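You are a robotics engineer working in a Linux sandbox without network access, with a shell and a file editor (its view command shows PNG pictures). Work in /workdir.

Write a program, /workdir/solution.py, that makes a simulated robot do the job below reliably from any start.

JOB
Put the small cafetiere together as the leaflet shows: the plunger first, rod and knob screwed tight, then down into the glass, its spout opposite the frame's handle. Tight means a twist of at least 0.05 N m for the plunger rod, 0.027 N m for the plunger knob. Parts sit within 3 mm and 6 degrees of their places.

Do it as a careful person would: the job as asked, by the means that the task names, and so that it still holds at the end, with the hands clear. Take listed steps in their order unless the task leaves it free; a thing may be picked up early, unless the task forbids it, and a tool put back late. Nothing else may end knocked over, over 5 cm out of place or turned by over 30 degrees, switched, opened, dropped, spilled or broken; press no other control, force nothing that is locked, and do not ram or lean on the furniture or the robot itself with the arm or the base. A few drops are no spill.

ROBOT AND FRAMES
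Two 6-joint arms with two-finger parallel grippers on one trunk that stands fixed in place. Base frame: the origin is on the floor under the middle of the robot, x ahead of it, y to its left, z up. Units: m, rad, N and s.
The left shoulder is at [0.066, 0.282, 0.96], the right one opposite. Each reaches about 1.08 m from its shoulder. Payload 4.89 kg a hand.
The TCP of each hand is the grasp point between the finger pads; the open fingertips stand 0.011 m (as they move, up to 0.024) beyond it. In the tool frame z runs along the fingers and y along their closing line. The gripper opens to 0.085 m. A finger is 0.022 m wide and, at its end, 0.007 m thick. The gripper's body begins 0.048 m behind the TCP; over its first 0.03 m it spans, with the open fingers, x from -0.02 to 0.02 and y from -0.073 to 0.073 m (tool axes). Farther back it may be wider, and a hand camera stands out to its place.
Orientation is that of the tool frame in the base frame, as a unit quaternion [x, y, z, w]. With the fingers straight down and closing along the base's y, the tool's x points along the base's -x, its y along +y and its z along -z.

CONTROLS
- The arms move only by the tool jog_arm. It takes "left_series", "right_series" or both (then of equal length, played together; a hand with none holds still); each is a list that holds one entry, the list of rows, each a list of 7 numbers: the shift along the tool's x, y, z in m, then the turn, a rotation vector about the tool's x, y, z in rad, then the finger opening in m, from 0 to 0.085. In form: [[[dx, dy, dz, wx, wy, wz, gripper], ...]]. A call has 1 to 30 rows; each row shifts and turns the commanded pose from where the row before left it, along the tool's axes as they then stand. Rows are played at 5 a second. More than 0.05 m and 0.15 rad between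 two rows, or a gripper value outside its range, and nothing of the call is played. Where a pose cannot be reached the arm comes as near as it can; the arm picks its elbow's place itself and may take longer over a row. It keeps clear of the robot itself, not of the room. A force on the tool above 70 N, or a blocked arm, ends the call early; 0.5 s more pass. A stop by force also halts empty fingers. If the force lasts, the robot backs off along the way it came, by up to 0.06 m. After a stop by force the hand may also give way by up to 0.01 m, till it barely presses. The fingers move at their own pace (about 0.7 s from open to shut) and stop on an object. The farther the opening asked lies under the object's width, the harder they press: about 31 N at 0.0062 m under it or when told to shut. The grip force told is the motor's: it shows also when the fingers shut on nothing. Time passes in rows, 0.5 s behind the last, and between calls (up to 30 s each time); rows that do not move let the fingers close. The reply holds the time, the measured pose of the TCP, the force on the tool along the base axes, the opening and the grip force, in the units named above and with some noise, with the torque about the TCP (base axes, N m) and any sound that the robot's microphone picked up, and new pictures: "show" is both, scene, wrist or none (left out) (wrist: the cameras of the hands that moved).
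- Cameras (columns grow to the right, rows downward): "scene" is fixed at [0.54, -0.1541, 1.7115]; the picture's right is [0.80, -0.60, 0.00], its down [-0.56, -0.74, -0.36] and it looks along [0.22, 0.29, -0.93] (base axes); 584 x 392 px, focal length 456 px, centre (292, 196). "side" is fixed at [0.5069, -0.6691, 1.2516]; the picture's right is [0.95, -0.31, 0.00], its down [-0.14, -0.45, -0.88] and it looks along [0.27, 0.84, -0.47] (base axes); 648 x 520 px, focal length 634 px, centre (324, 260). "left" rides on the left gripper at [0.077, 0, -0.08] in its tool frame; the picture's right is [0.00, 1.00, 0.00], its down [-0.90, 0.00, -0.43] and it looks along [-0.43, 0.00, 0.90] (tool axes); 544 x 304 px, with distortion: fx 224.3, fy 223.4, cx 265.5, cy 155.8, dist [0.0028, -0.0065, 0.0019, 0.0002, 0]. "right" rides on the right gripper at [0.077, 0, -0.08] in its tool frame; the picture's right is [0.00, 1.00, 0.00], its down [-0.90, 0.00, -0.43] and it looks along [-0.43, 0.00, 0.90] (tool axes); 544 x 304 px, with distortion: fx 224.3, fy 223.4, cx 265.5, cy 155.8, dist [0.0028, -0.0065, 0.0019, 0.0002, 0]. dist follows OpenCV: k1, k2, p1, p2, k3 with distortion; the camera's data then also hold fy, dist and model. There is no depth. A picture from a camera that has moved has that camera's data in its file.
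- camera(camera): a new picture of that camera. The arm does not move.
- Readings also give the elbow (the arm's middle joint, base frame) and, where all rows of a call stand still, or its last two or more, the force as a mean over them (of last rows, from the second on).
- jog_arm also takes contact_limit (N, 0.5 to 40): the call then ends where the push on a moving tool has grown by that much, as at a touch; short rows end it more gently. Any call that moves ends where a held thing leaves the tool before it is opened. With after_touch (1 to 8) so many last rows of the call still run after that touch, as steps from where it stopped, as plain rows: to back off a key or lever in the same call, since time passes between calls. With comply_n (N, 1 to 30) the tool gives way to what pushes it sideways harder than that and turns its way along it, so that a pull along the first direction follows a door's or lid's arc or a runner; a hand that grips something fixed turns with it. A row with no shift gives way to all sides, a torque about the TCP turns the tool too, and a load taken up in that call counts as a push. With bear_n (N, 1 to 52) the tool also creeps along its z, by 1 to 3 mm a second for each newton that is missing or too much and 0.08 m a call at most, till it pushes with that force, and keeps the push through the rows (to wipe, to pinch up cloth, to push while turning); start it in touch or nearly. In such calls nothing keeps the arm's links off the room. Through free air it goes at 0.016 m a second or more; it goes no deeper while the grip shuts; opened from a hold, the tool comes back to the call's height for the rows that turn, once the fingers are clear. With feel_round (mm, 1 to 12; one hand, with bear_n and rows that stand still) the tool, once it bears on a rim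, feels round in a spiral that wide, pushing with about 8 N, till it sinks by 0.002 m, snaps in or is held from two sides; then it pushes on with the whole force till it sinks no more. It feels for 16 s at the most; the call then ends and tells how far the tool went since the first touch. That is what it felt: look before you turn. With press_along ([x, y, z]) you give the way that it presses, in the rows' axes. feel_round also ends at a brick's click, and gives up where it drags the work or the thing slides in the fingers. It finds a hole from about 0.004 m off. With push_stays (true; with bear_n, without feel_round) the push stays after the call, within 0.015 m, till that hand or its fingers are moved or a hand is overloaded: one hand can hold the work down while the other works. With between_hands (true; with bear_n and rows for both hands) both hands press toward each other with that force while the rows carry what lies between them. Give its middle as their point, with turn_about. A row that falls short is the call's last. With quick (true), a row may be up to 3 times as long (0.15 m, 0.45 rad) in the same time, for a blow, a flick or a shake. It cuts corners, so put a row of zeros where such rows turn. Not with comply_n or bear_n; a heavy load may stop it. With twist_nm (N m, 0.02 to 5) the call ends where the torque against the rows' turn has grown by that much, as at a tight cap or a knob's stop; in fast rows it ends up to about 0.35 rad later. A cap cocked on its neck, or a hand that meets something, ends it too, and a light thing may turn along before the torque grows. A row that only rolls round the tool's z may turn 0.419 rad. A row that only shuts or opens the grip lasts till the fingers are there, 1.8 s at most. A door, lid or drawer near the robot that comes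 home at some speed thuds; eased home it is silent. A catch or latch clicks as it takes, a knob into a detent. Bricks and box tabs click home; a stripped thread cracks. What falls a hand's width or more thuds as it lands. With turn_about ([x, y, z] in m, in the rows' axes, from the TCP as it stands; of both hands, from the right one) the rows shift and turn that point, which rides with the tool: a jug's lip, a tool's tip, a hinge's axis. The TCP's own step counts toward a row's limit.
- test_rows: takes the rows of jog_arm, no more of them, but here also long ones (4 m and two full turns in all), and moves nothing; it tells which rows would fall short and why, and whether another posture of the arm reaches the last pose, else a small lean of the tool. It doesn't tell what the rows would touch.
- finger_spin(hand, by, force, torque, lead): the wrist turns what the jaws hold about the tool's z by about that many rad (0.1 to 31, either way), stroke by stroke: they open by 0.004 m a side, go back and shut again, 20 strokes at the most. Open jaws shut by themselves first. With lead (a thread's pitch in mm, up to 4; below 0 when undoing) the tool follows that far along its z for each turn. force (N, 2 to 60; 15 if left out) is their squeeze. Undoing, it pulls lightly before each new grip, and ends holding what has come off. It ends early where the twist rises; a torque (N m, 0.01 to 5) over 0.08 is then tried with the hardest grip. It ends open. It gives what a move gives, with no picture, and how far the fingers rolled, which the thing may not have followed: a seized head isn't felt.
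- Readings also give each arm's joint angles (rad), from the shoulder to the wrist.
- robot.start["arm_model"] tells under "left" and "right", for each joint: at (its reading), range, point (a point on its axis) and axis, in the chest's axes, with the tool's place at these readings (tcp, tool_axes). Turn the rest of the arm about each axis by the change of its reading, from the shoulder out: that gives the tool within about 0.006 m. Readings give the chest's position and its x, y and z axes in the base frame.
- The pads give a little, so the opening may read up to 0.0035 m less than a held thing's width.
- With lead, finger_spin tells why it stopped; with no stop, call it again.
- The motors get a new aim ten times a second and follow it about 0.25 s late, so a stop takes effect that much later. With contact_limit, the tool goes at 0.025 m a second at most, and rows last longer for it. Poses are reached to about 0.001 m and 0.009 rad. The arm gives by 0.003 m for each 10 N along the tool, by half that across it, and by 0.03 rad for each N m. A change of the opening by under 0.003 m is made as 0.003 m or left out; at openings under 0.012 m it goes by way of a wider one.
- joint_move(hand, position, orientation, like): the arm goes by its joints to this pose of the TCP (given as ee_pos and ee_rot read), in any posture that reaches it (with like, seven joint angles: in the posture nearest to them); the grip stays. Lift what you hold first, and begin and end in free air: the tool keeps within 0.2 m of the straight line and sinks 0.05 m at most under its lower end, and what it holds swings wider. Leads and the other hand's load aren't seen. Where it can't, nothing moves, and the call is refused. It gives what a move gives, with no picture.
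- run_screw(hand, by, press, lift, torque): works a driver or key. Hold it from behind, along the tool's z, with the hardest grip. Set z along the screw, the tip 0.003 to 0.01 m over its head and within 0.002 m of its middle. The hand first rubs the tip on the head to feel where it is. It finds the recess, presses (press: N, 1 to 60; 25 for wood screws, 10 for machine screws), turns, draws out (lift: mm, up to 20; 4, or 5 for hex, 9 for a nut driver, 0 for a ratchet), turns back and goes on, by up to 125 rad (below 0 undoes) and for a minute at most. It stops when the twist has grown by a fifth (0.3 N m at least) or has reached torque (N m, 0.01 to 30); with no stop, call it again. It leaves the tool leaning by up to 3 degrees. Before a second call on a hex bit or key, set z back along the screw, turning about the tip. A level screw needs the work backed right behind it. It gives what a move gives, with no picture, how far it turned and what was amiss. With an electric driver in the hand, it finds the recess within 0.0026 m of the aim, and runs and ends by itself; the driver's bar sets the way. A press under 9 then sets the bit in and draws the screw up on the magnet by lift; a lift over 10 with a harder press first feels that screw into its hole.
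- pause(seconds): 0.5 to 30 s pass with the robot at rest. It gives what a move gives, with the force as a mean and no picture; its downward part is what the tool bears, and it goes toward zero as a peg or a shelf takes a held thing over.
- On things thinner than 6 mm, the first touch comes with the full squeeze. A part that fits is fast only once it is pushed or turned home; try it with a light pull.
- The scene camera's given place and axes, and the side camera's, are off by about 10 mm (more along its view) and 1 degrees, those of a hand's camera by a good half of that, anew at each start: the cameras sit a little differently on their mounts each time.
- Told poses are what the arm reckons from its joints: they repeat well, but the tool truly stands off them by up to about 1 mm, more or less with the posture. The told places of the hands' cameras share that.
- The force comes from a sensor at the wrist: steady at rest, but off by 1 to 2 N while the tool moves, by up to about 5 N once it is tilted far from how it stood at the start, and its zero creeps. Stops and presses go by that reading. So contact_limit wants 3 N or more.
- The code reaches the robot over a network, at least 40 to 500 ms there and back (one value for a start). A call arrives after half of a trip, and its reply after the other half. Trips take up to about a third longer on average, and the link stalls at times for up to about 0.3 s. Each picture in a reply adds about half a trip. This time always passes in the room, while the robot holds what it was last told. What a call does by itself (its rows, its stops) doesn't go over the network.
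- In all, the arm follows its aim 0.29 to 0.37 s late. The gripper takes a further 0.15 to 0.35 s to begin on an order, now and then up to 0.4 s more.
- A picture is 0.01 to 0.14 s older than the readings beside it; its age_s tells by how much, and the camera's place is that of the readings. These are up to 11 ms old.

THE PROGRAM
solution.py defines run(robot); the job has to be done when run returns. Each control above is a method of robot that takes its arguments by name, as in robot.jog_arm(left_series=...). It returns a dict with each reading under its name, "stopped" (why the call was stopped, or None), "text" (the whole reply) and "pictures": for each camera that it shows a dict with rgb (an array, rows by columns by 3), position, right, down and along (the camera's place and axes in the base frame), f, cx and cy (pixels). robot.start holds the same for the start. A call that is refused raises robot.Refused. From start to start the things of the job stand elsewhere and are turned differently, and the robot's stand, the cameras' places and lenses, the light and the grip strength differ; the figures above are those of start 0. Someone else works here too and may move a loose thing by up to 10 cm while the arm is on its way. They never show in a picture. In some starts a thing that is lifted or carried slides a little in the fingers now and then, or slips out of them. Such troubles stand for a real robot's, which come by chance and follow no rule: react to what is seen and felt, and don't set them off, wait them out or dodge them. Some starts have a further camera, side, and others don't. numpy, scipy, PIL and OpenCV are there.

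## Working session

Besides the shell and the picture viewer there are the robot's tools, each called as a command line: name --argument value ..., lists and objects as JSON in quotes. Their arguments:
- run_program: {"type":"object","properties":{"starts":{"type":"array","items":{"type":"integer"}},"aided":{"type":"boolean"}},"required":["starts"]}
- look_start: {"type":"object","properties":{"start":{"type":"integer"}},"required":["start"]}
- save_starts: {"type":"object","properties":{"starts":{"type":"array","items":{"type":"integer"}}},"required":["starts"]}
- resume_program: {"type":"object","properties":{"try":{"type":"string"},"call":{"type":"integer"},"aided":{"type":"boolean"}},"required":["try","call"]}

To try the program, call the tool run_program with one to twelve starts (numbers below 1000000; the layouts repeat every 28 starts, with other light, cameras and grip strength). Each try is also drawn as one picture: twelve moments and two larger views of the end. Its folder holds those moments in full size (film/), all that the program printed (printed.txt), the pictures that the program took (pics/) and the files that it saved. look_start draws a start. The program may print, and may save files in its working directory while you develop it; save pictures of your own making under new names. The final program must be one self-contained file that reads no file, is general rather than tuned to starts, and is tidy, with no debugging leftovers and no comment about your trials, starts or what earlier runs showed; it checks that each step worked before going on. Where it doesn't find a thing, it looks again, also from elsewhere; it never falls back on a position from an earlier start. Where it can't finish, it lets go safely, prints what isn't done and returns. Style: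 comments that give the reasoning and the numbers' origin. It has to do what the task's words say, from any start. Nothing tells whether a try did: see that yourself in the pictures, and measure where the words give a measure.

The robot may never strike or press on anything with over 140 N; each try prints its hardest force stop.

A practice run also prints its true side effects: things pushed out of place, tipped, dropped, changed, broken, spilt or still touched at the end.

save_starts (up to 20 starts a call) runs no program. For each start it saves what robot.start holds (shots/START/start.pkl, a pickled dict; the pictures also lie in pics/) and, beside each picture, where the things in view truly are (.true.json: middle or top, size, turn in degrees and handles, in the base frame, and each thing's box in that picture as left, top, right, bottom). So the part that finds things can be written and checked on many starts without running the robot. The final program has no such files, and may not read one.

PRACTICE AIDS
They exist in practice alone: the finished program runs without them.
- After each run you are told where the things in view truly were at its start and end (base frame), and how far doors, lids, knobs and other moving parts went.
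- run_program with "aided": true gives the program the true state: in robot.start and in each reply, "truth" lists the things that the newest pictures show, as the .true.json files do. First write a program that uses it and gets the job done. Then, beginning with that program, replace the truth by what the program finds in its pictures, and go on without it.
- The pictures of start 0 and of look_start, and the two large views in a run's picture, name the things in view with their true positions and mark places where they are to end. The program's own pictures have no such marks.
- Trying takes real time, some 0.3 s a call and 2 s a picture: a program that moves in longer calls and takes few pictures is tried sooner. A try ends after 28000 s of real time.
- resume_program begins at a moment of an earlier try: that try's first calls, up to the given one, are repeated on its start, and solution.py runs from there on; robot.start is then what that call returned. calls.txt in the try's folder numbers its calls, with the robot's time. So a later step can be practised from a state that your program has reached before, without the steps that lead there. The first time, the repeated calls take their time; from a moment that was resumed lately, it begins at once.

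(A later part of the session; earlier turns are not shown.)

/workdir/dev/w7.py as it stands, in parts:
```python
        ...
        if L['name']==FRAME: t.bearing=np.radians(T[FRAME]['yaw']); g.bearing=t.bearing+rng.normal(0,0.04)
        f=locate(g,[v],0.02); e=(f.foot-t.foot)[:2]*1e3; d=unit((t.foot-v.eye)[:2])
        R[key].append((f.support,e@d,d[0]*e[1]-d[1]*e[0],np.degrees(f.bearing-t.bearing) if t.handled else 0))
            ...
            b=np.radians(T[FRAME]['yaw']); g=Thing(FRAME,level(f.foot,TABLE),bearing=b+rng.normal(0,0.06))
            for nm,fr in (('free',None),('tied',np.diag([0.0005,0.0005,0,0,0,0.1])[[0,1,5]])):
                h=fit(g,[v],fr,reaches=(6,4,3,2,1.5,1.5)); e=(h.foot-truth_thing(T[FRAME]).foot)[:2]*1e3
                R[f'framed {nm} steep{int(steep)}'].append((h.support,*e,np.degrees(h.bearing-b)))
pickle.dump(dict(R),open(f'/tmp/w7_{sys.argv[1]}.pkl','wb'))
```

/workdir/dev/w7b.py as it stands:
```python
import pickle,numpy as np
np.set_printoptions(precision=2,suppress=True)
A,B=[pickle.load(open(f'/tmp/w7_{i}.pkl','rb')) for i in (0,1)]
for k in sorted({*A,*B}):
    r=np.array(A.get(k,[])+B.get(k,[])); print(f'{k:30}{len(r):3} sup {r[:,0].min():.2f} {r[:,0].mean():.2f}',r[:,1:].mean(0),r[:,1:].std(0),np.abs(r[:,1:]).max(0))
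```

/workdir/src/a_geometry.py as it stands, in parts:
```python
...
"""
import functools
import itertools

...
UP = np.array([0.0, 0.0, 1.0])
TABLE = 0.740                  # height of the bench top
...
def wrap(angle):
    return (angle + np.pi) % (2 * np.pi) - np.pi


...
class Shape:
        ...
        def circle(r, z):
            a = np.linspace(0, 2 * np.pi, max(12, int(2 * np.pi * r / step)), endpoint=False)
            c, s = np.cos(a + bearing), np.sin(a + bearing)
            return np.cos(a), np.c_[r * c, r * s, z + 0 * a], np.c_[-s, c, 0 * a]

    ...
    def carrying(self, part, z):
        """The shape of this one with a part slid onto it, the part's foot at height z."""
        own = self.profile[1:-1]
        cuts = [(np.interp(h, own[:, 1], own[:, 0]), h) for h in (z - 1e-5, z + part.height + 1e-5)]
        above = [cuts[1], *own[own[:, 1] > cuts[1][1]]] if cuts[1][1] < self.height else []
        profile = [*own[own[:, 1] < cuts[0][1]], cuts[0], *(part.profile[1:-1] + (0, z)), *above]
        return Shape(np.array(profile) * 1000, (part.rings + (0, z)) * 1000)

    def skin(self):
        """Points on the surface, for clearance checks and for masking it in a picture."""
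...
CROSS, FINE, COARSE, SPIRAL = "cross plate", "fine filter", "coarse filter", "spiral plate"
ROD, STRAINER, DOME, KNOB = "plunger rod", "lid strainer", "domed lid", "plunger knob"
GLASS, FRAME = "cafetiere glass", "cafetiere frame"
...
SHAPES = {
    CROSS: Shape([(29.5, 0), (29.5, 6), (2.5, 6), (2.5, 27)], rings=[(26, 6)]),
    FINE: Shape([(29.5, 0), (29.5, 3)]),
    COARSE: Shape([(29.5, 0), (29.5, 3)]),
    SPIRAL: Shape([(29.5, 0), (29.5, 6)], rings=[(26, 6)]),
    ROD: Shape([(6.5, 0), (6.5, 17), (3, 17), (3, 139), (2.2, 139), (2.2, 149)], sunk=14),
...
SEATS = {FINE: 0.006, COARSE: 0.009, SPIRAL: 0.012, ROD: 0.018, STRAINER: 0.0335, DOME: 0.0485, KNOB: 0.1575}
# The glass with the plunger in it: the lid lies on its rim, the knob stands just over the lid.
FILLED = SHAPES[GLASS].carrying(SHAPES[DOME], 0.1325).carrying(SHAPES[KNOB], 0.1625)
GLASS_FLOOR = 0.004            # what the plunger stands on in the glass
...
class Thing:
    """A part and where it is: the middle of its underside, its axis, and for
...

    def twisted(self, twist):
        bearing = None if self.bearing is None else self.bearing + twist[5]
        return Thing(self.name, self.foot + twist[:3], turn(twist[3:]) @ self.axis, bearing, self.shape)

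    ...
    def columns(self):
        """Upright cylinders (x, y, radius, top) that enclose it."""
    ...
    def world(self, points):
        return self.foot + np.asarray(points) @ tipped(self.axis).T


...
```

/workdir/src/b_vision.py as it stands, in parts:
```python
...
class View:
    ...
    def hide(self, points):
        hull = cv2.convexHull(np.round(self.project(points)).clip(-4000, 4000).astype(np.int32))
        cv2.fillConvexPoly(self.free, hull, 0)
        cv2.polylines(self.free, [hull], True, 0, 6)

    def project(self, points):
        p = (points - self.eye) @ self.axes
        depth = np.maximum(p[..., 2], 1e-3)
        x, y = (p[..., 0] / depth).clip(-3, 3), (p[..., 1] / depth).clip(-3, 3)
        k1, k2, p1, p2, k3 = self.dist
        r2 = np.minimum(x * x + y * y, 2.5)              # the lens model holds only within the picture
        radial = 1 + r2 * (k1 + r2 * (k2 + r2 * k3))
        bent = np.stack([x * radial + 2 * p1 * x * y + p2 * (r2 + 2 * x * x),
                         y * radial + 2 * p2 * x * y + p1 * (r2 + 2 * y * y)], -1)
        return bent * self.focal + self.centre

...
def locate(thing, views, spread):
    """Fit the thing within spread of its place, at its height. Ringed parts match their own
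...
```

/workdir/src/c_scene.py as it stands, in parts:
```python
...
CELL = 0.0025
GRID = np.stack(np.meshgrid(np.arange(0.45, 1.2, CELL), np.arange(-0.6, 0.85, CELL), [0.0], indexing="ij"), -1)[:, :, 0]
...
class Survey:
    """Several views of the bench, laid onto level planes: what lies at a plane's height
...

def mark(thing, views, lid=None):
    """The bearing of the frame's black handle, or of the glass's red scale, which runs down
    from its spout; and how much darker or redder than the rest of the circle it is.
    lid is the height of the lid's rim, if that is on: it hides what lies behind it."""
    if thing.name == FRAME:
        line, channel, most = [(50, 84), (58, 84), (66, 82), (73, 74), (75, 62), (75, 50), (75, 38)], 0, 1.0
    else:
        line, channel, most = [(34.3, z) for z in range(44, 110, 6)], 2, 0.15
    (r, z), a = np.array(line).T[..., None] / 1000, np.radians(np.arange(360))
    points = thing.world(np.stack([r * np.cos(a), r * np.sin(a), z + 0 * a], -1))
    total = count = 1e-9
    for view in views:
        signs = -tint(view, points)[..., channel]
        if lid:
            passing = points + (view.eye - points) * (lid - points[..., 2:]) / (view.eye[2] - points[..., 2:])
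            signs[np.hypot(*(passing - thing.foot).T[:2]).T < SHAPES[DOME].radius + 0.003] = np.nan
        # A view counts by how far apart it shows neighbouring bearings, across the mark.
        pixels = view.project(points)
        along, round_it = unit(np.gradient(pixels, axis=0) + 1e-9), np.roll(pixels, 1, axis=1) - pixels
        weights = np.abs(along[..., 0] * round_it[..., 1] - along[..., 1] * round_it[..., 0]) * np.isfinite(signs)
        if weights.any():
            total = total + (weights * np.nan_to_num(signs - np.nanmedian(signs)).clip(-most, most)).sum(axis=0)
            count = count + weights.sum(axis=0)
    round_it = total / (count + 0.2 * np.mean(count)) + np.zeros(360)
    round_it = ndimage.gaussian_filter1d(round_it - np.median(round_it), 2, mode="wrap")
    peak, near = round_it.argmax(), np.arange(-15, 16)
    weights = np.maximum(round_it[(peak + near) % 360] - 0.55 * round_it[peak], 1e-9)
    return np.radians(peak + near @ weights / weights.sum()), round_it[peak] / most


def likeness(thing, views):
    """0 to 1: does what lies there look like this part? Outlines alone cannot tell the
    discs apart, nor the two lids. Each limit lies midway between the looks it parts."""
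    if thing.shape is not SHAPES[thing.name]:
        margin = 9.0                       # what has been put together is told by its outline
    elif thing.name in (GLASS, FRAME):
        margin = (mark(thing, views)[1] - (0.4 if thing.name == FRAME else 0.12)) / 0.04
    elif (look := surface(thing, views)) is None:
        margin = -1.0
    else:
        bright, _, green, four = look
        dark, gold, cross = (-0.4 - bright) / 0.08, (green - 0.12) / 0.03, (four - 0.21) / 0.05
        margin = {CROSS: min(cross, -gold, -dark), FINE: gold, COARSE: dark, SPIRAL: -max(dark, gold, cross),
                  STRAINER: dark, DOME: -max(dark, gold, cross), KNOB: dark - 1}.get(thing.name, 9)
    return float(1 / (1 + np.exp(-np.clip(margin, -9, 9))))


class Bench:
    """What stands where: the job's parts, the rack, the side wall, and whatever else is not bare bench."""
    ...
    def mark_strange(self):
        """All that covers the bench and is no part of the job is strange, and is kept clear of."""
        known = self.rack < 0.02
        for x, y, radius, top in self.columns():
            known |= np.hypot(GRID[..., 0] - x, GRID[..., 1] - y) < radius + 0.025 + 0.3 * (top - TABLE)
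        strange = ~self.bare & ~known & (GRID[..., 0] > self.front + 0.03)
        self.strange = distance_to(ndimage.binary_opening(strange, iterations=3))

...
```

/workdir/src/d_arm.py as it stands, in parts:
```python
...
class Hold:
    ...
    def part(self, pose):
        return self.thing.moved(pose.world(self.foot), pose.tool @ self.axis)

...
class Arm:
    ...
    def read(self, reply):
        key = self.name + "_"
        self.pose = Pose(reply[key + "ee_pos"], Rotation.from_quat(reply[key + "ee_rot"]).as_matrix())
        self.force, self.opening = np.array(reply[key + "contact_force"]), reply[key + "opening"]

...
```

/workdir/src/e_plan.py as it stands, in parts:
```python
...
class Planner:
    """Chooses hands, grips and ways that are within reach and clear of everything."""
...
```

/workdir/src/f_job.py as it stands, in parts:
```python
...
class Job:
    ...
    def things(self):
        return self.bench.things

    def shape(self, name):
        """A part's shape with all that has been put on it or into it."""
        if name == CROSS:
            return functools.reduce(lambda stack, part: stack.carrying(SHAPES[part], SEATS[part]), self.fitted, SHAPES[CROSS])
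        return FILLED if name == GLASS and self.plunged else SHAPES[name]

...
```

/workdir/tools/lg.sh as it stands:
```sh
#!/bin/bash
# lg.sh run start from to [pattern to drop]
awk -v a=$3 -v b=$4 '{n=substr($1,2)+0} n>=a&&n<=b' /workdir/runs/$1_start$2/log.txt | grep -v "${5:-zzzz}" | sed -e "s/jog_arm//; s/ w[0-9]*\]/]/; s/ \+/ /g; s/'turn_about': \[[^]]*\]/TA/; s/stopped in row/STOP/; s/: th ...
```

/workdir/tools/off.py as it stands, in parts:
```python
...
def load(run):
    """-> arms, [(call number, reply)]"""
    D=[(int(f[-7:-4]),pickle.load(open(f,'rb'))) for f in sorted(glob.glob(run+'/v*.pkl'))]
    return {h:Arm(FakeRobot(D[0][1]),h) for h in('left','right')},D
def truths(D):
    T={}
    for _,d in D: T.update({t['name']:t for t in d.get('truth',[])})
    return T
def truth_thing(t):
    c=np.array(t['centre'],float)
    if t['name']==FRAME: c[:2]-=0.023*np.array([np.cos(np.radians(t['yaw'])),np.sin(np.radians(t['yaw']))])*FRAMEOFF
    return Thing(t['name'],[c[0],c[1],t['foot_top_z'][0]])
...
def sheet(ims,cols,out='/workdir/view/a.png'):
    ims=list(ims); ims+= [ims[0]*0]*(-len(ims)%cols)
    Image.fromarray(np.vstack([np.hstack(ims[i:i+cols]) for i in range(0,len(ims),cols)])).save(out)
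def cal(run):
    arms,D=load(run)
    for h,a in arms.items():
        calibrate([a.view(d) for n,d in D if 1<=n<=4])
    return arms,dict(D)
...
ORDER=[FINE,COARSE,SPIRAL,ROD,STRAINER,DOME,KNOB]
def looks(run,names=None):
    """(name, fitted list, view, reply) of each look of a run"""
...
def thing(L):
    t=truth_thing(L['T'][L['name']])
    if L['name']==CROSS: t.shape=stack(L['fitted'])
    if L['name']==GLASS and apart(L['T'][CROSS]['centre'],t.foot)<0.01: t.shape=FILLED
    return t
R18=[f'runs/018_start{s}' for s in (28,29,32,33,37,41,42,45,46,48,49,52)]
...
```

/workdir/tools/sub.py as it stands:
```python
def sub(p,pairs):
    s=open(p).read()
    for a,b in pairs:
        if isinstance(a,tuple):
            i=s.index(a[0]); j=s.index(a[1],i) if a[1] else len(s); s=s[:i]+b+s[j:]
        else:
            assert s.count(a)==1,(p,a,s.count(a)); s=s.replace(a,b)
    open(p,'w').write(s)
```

View /workdir/view/a.png

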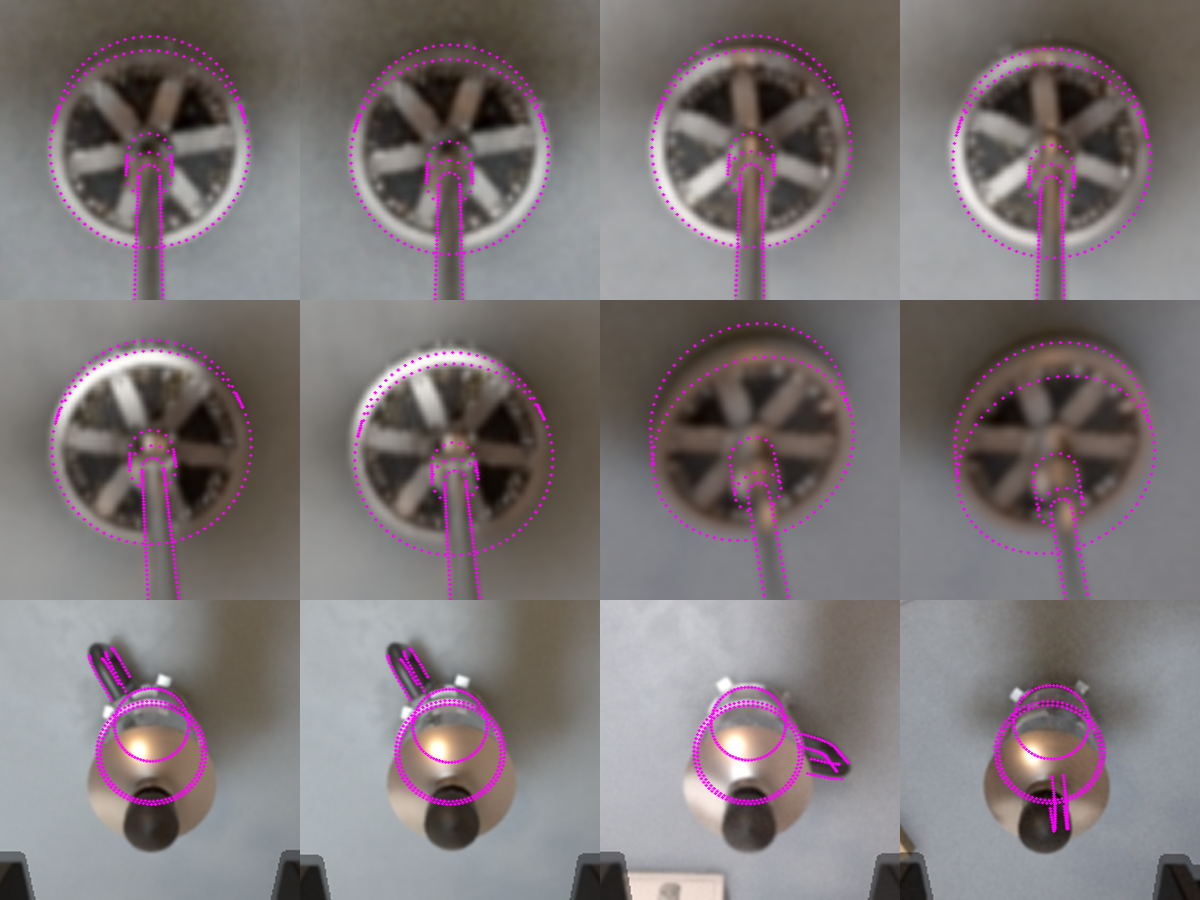

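```bash
cd /workdir; python - <<'E'
exec(open('tools/sub.py').read())
sub('src/a_geometry.py',[
('import functools\n','import copy\nimport functools\n'),
('(part.rings + (0, z)) * 1000)','np.vstack([self.rings, part.rings + (0, z)]) * 1000)'),
('''FILLED = SHAPES[GLASS].carrying(SHAPES[DOME], 0.1325).carrying(SHAPES[KNOB], 0.1625)''','''FILLED = SHAPES[GLASS].carrying(SHAPES[DOME], 0.1325).carrying(SHAPES[KNOB], 0.1625)'''),
('''    def twisted(self, twist):''','''    def facing(self, bearing):
        return Thing(self.name, self.foot, self.axis, bearing, self.shape)

    def twisted(self, twist):'''),
])
sub('src/b_vision.py',[
('''    def project(self, points):''','''    def without(self, points):
        """This view, less what lies behind these points."""
        view = copy.copy(self)
        view.free = self.free.copy()
        view.hide(points)
        return view

    def project(self, points):'''),
])
sub('src/c_scene.py',[
('def mark(thing, views, lid=None):','def mark(thing, views):'),
('''circle it is.
    lid is the height of the lid's rim, if that is on: it hides what lies behind it."""''','''circle it is."""'''),
('line, channel, most = [(50, 84), (58, 84), (66, 82), (73, 74), (75, 62), (75, 50), (75, 38)], 0, 1.0','line, channel, most = [(50, 82), (58, 82), (66, 81), (74, 74), (76, 62), (75, 50), (74, 38)], 0, 1.0'),
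(("        if lid:\n","        # A view counts by"),''),
('''def likeness(thing, views):''','''def with_handle(frame, views, spread):
    """Fit the frame with its handle, both where that was thought to be and where it looks darkest."""
    bearings = [mark(frame, views)[0], *([frame.bearing] if frame.handled else [])]
    return max((locate(frame.facing(b + d), views, spread) for b in bearings for d in (-0.06, 0, 0.06)), key=lambda t: t.support)


def likeness(thing, views):'''),
])
E
python - <<'E'
exec(open('/workdir/tools/sub.py').read())
sub('/workdir/dev/w7.py',[
("f=locate(g,[v],0.02);","f=locate(g,[v],0.02); f=with_handle(f,[v],0.004) if f.name==FRAME else f;"),
(("            for nm,fr in","pickle.dump"),'''            sk=f.shape.skin(); w=v.without(f.world(sk[sk[:,2]>0.131]))
            h=with_handle(g,[w],0.002); e=(h.foot-truth_thing(T[FRAME]).foot)[:2]*1e3
            side=np.cos(b-np.arctan2(*(v.eye-t.foot)[1::-1]))
            R[f'framed steep{int(steep)} side{int(side>-0.3)}'].append((h.support,*e,np.degrees(wrap(h.bearing-b))))
''')])
E
export OMP_NUM_THREADS=1; python dev/w7.py 0 & python dev/w7.py 1; wait; python dev/w7b.py; python - <<'E'
import pickle,glob
for n in (0,4,200,260,300,340):
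    fs=sorted(glob.glob('/workdir/runs/018_start46/v*.pkl'))
import numpy as np
last=None
for f in fs:
    for t in pickle.load(open(f,'rb'))['truth']:
        if t['name']=='cafetiere frame':
            k=(tuple(np.round(t['centre'],3)),t['yaw'])
            if k!=last: print(f[-8:],k); last=k
E
```

```text
cafetiere fram steep0          13 sup 0.33 0.46 [ -0.14  -0.17 189.53] [  1.53   0.64 151.2 ] [  3.18   1.55 360.57]
cafetiere fram steep1          12 sup 0.43 0.49 [ 0.22 -0.38 29.59] [ 0.93  0.81 99.95] [  2.62   1.31 361.08]
cafetiere glas steep0 filled   24 sup 0.35 0.41 [ 0.87 -0.36  0.  ] [0.84 0.87 0.  ] [2.24 2.12 0.  ]
cafetiere glas steep1          14 sup 0.33 0.45 [-0.82 -0.96  0.  ] [0.71 1.01 0.  ] [1.94 2.59 0.  ]
cafetiere glas steep1 filled   15 sup 0.35 0.44 [-0.28 -0.22  0.  ] [0.97 0.64 0.  ] [2.06 1.75 0.  ]
coarse filter                  24 sup 0.45 0.75 [-0.38 -0.01  0.  ] [0.55 0.61 0.  ] [1.32 1.23 0.  ]
cross plate0                   56 sup 0.22 0.60 [-0.17  0.02  0.  ] [0.95 0.51 0.  ] [4.12 1.4  0.  ]
cross plate1                   36 sup 0.32 0.56 [-0.08  0.03  0.  ] [0.78 0.71 0.  ] [1.58 1.85 0.  ]
cross plate2                   36 sup 0.43 0.56 [-0.6   0.07  0.  ] [0.63 0.75 0.  ] [2.19 1.59 0.  ]
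cross plate3                   46 sup 0.35 0.57 [-0.43  0.12  0.  ] [0.56 0.59 0.  ] [1.4  1.49 0.  ]
cross plate4                   98 sup 0.34 0.47 [-0.18 -0.15  0.  ] [1.04 0.6  0.  ] [2.99 1.53 0.  ]
cross plate5                   24 sup 0.35 0.41 [ 0.15 -0.22  0.  ] [0.91 0.66 0.  ] [2.01 1.42 0.  ]
cross plate6                   22 sup 0.41 0.46 [-0.35 -0.58  0.  ] [0.9  0.56 0.  ] [1.74 1.46 0.  ]
cross plate7                   42 sup 0.34 0.44 [-0.46 -0.43  0.  ] [0.71 0.43 0.  ] [2.34 1.64 0.  ]
domed lid                      14 sup 0.40 0.57 [-0.37 -0.32  0.  ] [0.99 0.67 0.  ] [2.28 2.04 0.  ]
fine filter                    24 sup 0.31 0.59 [-0.14 -0.15  0.  ] [0.68 0.42 0.  ] [1.5  0.86 0.  ]
framed steep0 side0             4 sup 0.21 0.27 [ 0.03 -0.37 -1.75] [0.16 0.69 2.24] [0.3  1.21 5.24]
framed steep0 side1             6 sup 0.27 0.31 [-0.09 -0.29 50.59] [ 0.89  0.38 76.9 ] [  1.55   0.72 163.45]
framed steep1 side0             3 sup 0.25 0.36 [ 1.41 -1.38 -2.12] [0.27 0.44 1.13] [1.71 1.88 3.56]
framed steep1 side1             5 sup 0.52 0.54 [-0.88 -0.21  0.3 ] [0.37 0.36 0.24] [1.46 0.71 0.6 ]
lid strainer                   21 sup 0.36 0.48 [0.08 0.05 0.  ] [0.87 0.58 0.  ] [2.25 1.01 0.  ]
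plunger knob                   14 sup 0.42 0.54 [-0.47 -0.39  0.  ] [0.97 0.44 0.  ] [2.14 1.2  0.  ]
plunger rod                    26 sup 0.41 0.53 [-0.04 -0.12  0.  ] [1.02 0.42 0.  ] [2.77 0.86 0.  ]
spiral plate                   24 sup 0.49 0.70 [-0.24 -0.15  0.  ] [0.42 0.55 0.  ] [1.2  1.39 0.  ]
v000.pkl ((np.float64(0.82), np.float64(0.166), np.float64(0.785)), 174.0)
v162.pkl ((np.float64(0.85), np.float64(0.206), np.float64(0.785)), 168.0)
```

```bash
cd /workdir; cat >> tools/off.py <<'E'
def rebuild(run,upto,fitted=()):
    """Job with the bench of the run's first survey and the true places at call upto"""
    arms,D=cal(run); job=Job.__new__(Job); job.arms=list(arms.values()); job.fitted=list(fitted); job.plunged=job.framed=False
    sv=Survey([arms[h].view(D[n]) for h in arms for n in (1,2,3,4)]); job.bench=b=Bench(sv); job.planner=Planner(job.arms,b)
    for k in (4,upto):
        T=truths([(n,d) for n,d in D.items() if n<=k]); b.things={}
        for n in SHAPES:
            if n in fitted and k>4: continue
            t=truth_thing(T[n]); t.shape=job.shape(n) if k>4 else SHAPES[n]
            if n in (GLASS,FRAME): t.bearing=np.radians(T[n]['yaw']+180*(n==GLASS))
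            b.things[n]=t
        if k==4: b.mark_strange()
    return job,sv
def plan_map(job,sv,size=2):
    b=job.bench; im=np.zeros(GRID.shape[:2]+(3,),np.uint8)+90; im[b.bare]=(200,200,200); im[b.rack<0]=(200,160,90); im[b.strange<0]=(200,60,60)
    im=cv2.resize(im,None,fx=size,fy=size,interpolation=cv2.INTER_NEAREST)
    px=lambda x,y:(int((y-GRID[0,0,1])/CELL*size),int((x-GRID[0,0,0])/CELL*size))
    for n,t in b.things.items():
        for x,y,r,top in t.columns(): cv2.circle(im,px(x,y),int(r/CELL*size),(0,0,200),1)
    for a in job.arms:
        for r in (0.87,0.97): cv2.circle(im,px(*a.base[:2]),int(r/CELL*size),(0,150,0),1)
    im=im[::-1,::-1].copy()
    for n,t in b.things.items():
        p=px(*t.foot[:2]); cv2.putText(im,n.split()[-1][:5] if n not in(CROSS,FINE,COARSE,SPIRAL) else n[:5],(im.shape[1]-p[0]-15,im.shape[0]-p[1]),0,0.4,(0,0,0),1)
    return im
E
cat > dev/w9.py <<'E'
exec(open('/workdir/tools/off.py').read())
ims=[]
for s,n,f in ((29,4,()),(32,170,ORDER[:4]),(46,260,ORDER[:6])):
    job,sv=rebuild(f'runs/018_start{s}',n,f); ims.append(plan_map(job,sv)[40:520,200:1000])
    print(s,{k[:14]:t.foot.round(3).tolist() for k,t in job.things.items()})
sheet(ims,2)
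E
OMP_NUM_THREADS=1 python dev/w9.py; W=200 tools/lg.sh 018 29 1 40 "jog_arm\|bearing\|neighbour\|drift"
```

```text
29 {'cross plate': [1.005, -0.002, 0.74], 'fine filter': [0.783, -0.126, 0.768], 'coarse filter': [0.761, -0.205, 0.768], 'spiral plate': [0.805, -0.047, 0.768], 'plunger rod': [0.837, -0.23, 0.744], 'lid strainer': [0.887, -0.11, 0.758], 'domed lid': [1.016, -0.263, 0.74], 'plunger knob': [0.849, 0.037, 0.74], 'cafetiere glas': [0.849, 0.148, 0.74], 'cafetiere fram': [0.817, 0.279, 0.74]}
32 {'cross plate': [0.83, 0.049, 0.74], 'lid strainer': [0.691, -0.143, 0.74], 'domed lid': [0.977, -0.15, 0.74], 'plunger knob': [0.927, 0.173, 0.74], 'cafetiere glas': [0.724, 0.102, 0.74], 'cafetiere fram': [0.801, 0.265, 0.74]}
46 {'cross plate': [0.762, 0.091, 0.74], 'plunger knob': [0.932, 0.206, 0.74], 'cafetiere glas': [0.664, 0.437, 0.74], 'cafetiere fram': [0.872, 0.201, 0.74]}
[4 t10] survey [] fine filtr[ 0.9 -0.1 0. ]0.58 coarse fit[ 0.9 -0.2 0. ]0.57 cafetieref[-0.9 0.4 0. ]0.40 ko[-0.4 0.3 0. ]0.50 lid straie[-0.6 -0.4 0. ]0.34 cross plae[1.8 0.9 0. ]0.41 spiral plt[ 1.
[4 t10] STEP lay the cross plate out
[4 t10] spot [0.77 0.07 0.74]
[4 t10] TROUBLE no hand can get at the cross plate
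[10 t36] survey [] fine filtr[ 0.7 -0.1 0. ]0.58 coarse fit[ 0.6 -0. 0. ]0.57 cafetieref[-0.4 0.3 0. ]0.37 ko[-0.3 0.2 0. ]0.54 lid straie[-0.7 -0.5 0. ]0.35 cross plae[1.6 0.9 0. ]0.40 spiral plt[ 0.
[10 t36] STEP lay the cross plate out
[10 t36] spot [0.77 0.07 0.74]
[10 t36] TROUBLE no hand can get at the cross plate
[16 t60] survey [] fine filtr[ 1. -0. 0.]0.57 coarse fit[ 1. -0.1 0. ]0.57 cafetieref[-0.4 0.4 0. ]0.38 ko[-0.2 0.4 0. ]0.48 lid straie[1.5 0.3 0. ]0.38 cross plae[-1.4 -1.2 0. ]0.42 spiral plt[ 1.4 -
[16 t60] STEP lay the cross plate out
[16 t60] spot [0.77 0.07 0.74]
[16 t60] take cross plate right pitch 0.7 [0. 0.]
[19 t73] look cross plate moved [2.5 0.6 0. ] sup 0.69 share 0.98 err [ 1.1 -0.6 0. ]
[21 t76] look cross plate moved [-0.7 1.5 0. ] sup 0.01 share 1.0 err [23.5 61.9 0. ]
[21 t76] TROUBLE the cross plate is not where it was
[26 t92] survey [] fine filtr[ 0.6 -0.2 0. ]0.56 coarse fit[ 0.5 -0.4 0. ]0.58 cafetieref[-0.4 0.5 0. ]0.38 ko[-0.1 0.4 0. ]0.56 lid straie[-0.6 -0. 0. ]0.38 cross plae[-1.4 -0. 0. ]0.43 spiral plt[ 0
[26 t92] STEP lay the cross plate out
[26 t92] spot [0.77 0.07 0.74]
[26 t92] take cross plate right pitch 0.7 [345. 0.]
[29 t105] look cross plate moved [ 2.8 -0.1 0. ] sup 0.72 share 1.0 err [ 1.4 -0.2 0. ]
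[31 t108] look cross plate moved [-0.1 0.2 0. ] sup 0.53 share 1.0 err [1.3 0.1 0. ]
[36 t114] held err [ 1.1 0.5 -0.4]
[36 t114] inhand cross plate 0.14 [ 2. -0.6 -0.9] -0.016 err [ 1.1 0.5 -0.4] tilt 0 op 0.0044
```

View /workdir/view/a.png

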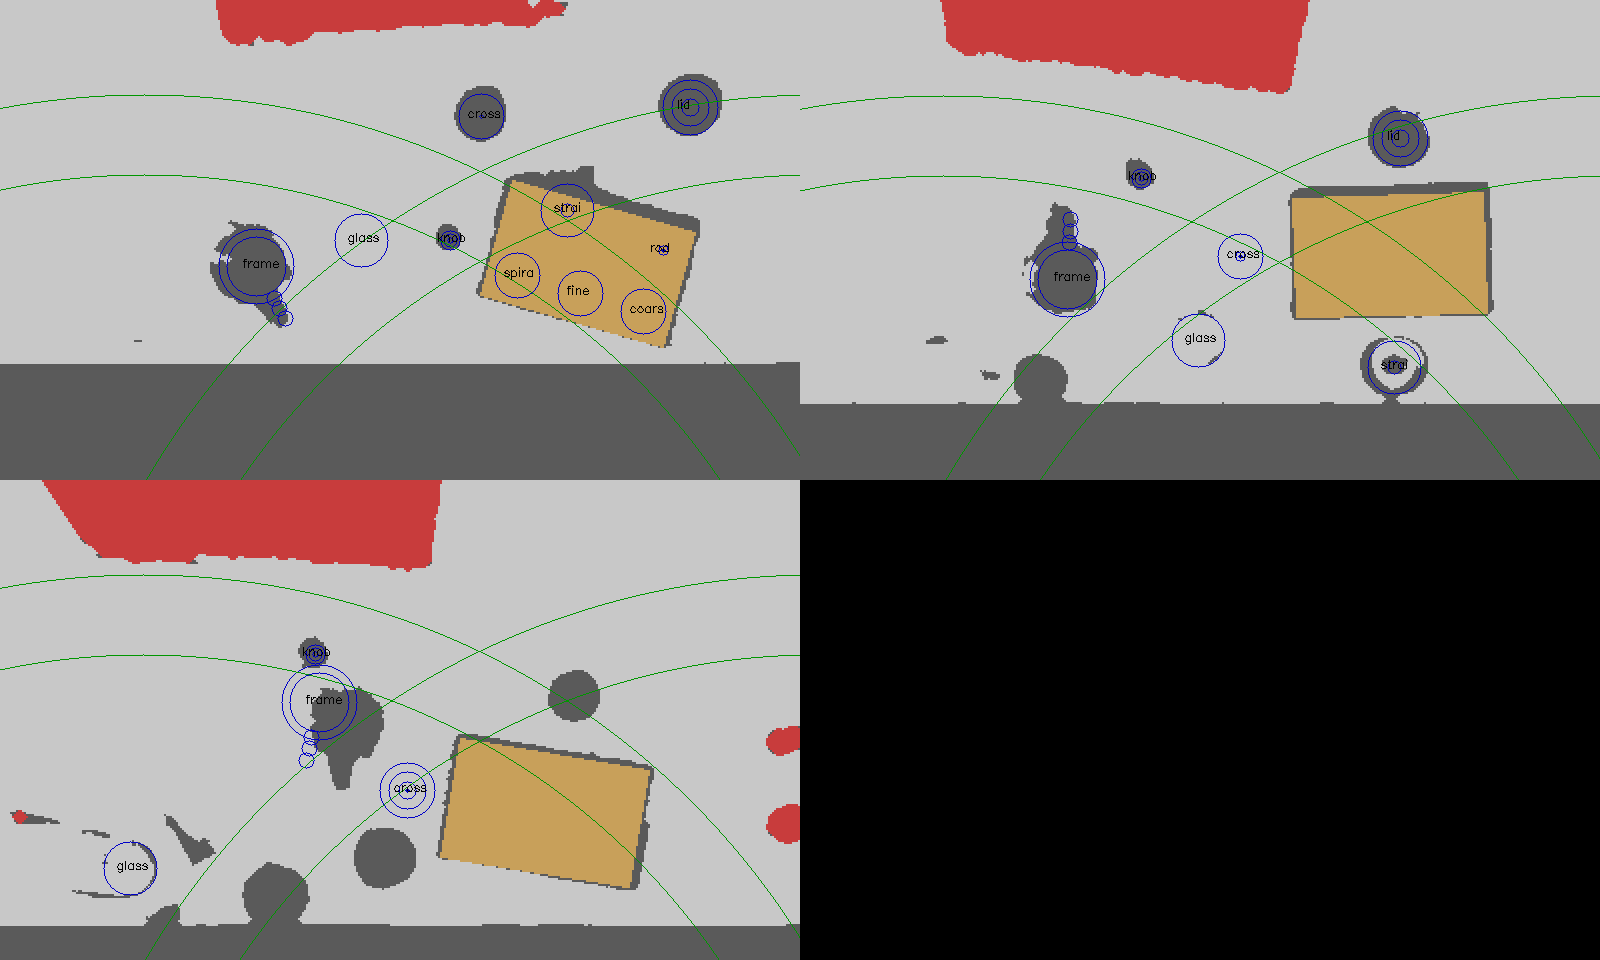

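```bash
cd /workdir; cat > tools/moved.py <<'E'
import pickle,glob,sys,numpy as np,re
for run in sorted(glob.glob(f'runs/{sys.argv[1]}_start*')):
    last={}; out=[]
    takes=[(int(m[1]),m[2]) for m in (re.match(r'\[(\d+) .*?\] take (.*?) (left|right)',l) for l in open(run+'/log.txt')) if m]
    for f in sorted(glob.glob(run+'/v*.pkl')):
        n=int(f[-7:-4])
        for t in pickle.load(open(f,'rb')).get('truth') or []:
            c=np.array(t['centre']); k=t['name']
            if k in last and np.linalg.norm(c-last[k][1])>0.012:
                cur=[nm for c0,nm in takes if c0<n][-1:]
                took=any(nm==k and c0<n for c0,nm in takes)
                if not took or (cur==[k] and abs(c[2]-last[k][1][2])<0.002 and n-[c0 for c0,nm in takes if c0<n][-1]<7): out.append(f"{k} {last[k][0]}-{n} d={((c-last[k][1])*1e3).round().tolist()} during {cur}")
            last[k]=(n,c)
    print(run[5:],out)
E
python tools/moved.py 018; grep -h "twist_nm" runs/018_start*/log.txt | sed -e 's/.*n10 //; s/p\[.*Tz//; s/op.*q7 [-0-9.]*//' | cut -c1-60 | tr '\n' ';'; cat > dev/w10.py <<'E'
exec(open('/workdir/tools/off.py').read())
import collections
R=collections.defaultdict(list)
for run in R18:
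    if run[-2:] in('33','42'): continue
    for L in looks(run,[CROSS]):
        t=thing(L); v=L['view']; k=len(L['fitted'])
        if t.foot[2]>TABLE+0.002: continue
        t=locate(t,[v],0.003)
        for tag,nm in (('there',ORDER[k-1] if k else None),('absent',ORDER[k] if k<7 else None)):
            if nm:
                p=locate(Thing(nm,t.foot+SEATS[nm]*UP),[v],0.003); R[nm,tag].append((p.support,likeness(p,[v])))
for k in sorted(R):
    r=np.array(R[k]); print(k,len(r),'sup',np.percentile(r[:,0],[0,10,90,100]),'like',np.percentile(r[:,1],[0,10,90,100]))
E
OMP_NUM_THREADS=1 python dev/w10.py
```

```text
018_start28 []
018_start29 ["cross plate 19-21 d=[-23.0, -61.0, 0.0] during ['cross plate']"]
018_start32 []
018_start33 []
018_start37 []
018_start41 []
018_start42 []
018_start45 []
018_start46 ["cafetiere frame 137-162 d=[30.0, 40.0, 0.0] during ['plunger rod']"]
018_start48 []
018_start49 []
018_start52 []
0.14  stopped in row 5 (right hand): the torque grew by the ;-0.02  stopped in row 3 (left hand): the torque grew by the ;0.21  stopped in row 2 (right hand): the torque grew by the ;-0.03  stopped in row 2 (left hand): the torque grew by the ;-0.03  stopped in row 3 (right hand): the torque grew by the;0.0  stopped in row 2 (left hand): the torque grew by the am;-0.11  stopped in row 3 (right hand): the torque grew by the;0.0  stopped in row 3 (left hand): the torque grew by the am;0.04  stopped in row 5 (right hand): the torque grew by the ;-0.01  stopped in row 2 (left hand): the torque grew by the ;0.18  stopped in row 3 (left hand): the torque grew by the a;0.0  stopped in row 3 (right hand): the torque grew by the a;-0.01  stopped in row 2 (left hand): the torque grew by the ;0.03  stopped in row 2 (left hand): the torque grew by the a;-0.01  stopped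 in row 2 (left hand): the torque grew by the ;0.17  stopped in row 2 (left hand): the torque grew by the a;('coarse filter', 'absent') 30 sup [0.23 0.35 0.66 0.89] like [0. 0. 1. 1.]
('coarse filter', 'there') 30 sup [0.43 0.52 0.75 0.79] like [0.98 0.99 1.   1.  ]
('domed lid', 'absent') 24 sup [0.12 0.17 0.25 0.26] like [0.   0.   0.05 0.07]
('domed lid', 'there') 22 sup [0.48 0.49 0.59 0.64] like [0.26 0.65 0.98 0.98]
('fine filter', 'absent') 46 sup [0.28 0.33 0.79 0.91] like [0.01 0.02 0.05 0.27]
('fine filter', 'there') 30 sup [0.4  0.49 0.77 0.93] like [0.27 0.99 1.   1.  ]
('lid strainer', 'absent') 98 sup [0.03 0.05 0.2  0.25] like [0.   0.   0.88 0.99]
('lid strainer', 'there') 24 sup [0.38 0.43 0.53 0.53] like [0.94 0.94 1.   1.  ]
('plunger knob', 'absent') 22 sup [0.   0.01 0.13 0.24] like [0. 0. 1. 1.]
('plunger knob', 'there') 42 sup [0.48 0.52 0.89 0.93] like [1. 1. 1. 1.]
('plunger rod', 'absent') 30 sup [0.05 0.07 0.31 0.68] like [0.27 0.27 1.   1.  ]
('plunger rod', 'there') 98 sup [0.32 0.39 0.56 0.6 ] like [1. 1. 1. 1.]
('spiral plate', 'absent') 30 sup [0.17 0.23 0.32 0.35] like [0.   0.   0.01 0.02]
('spiral plate', 'there') 30 sup [0.46 0.5  0.74 0.79] like [0.   0.   0.48 0.97]
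```

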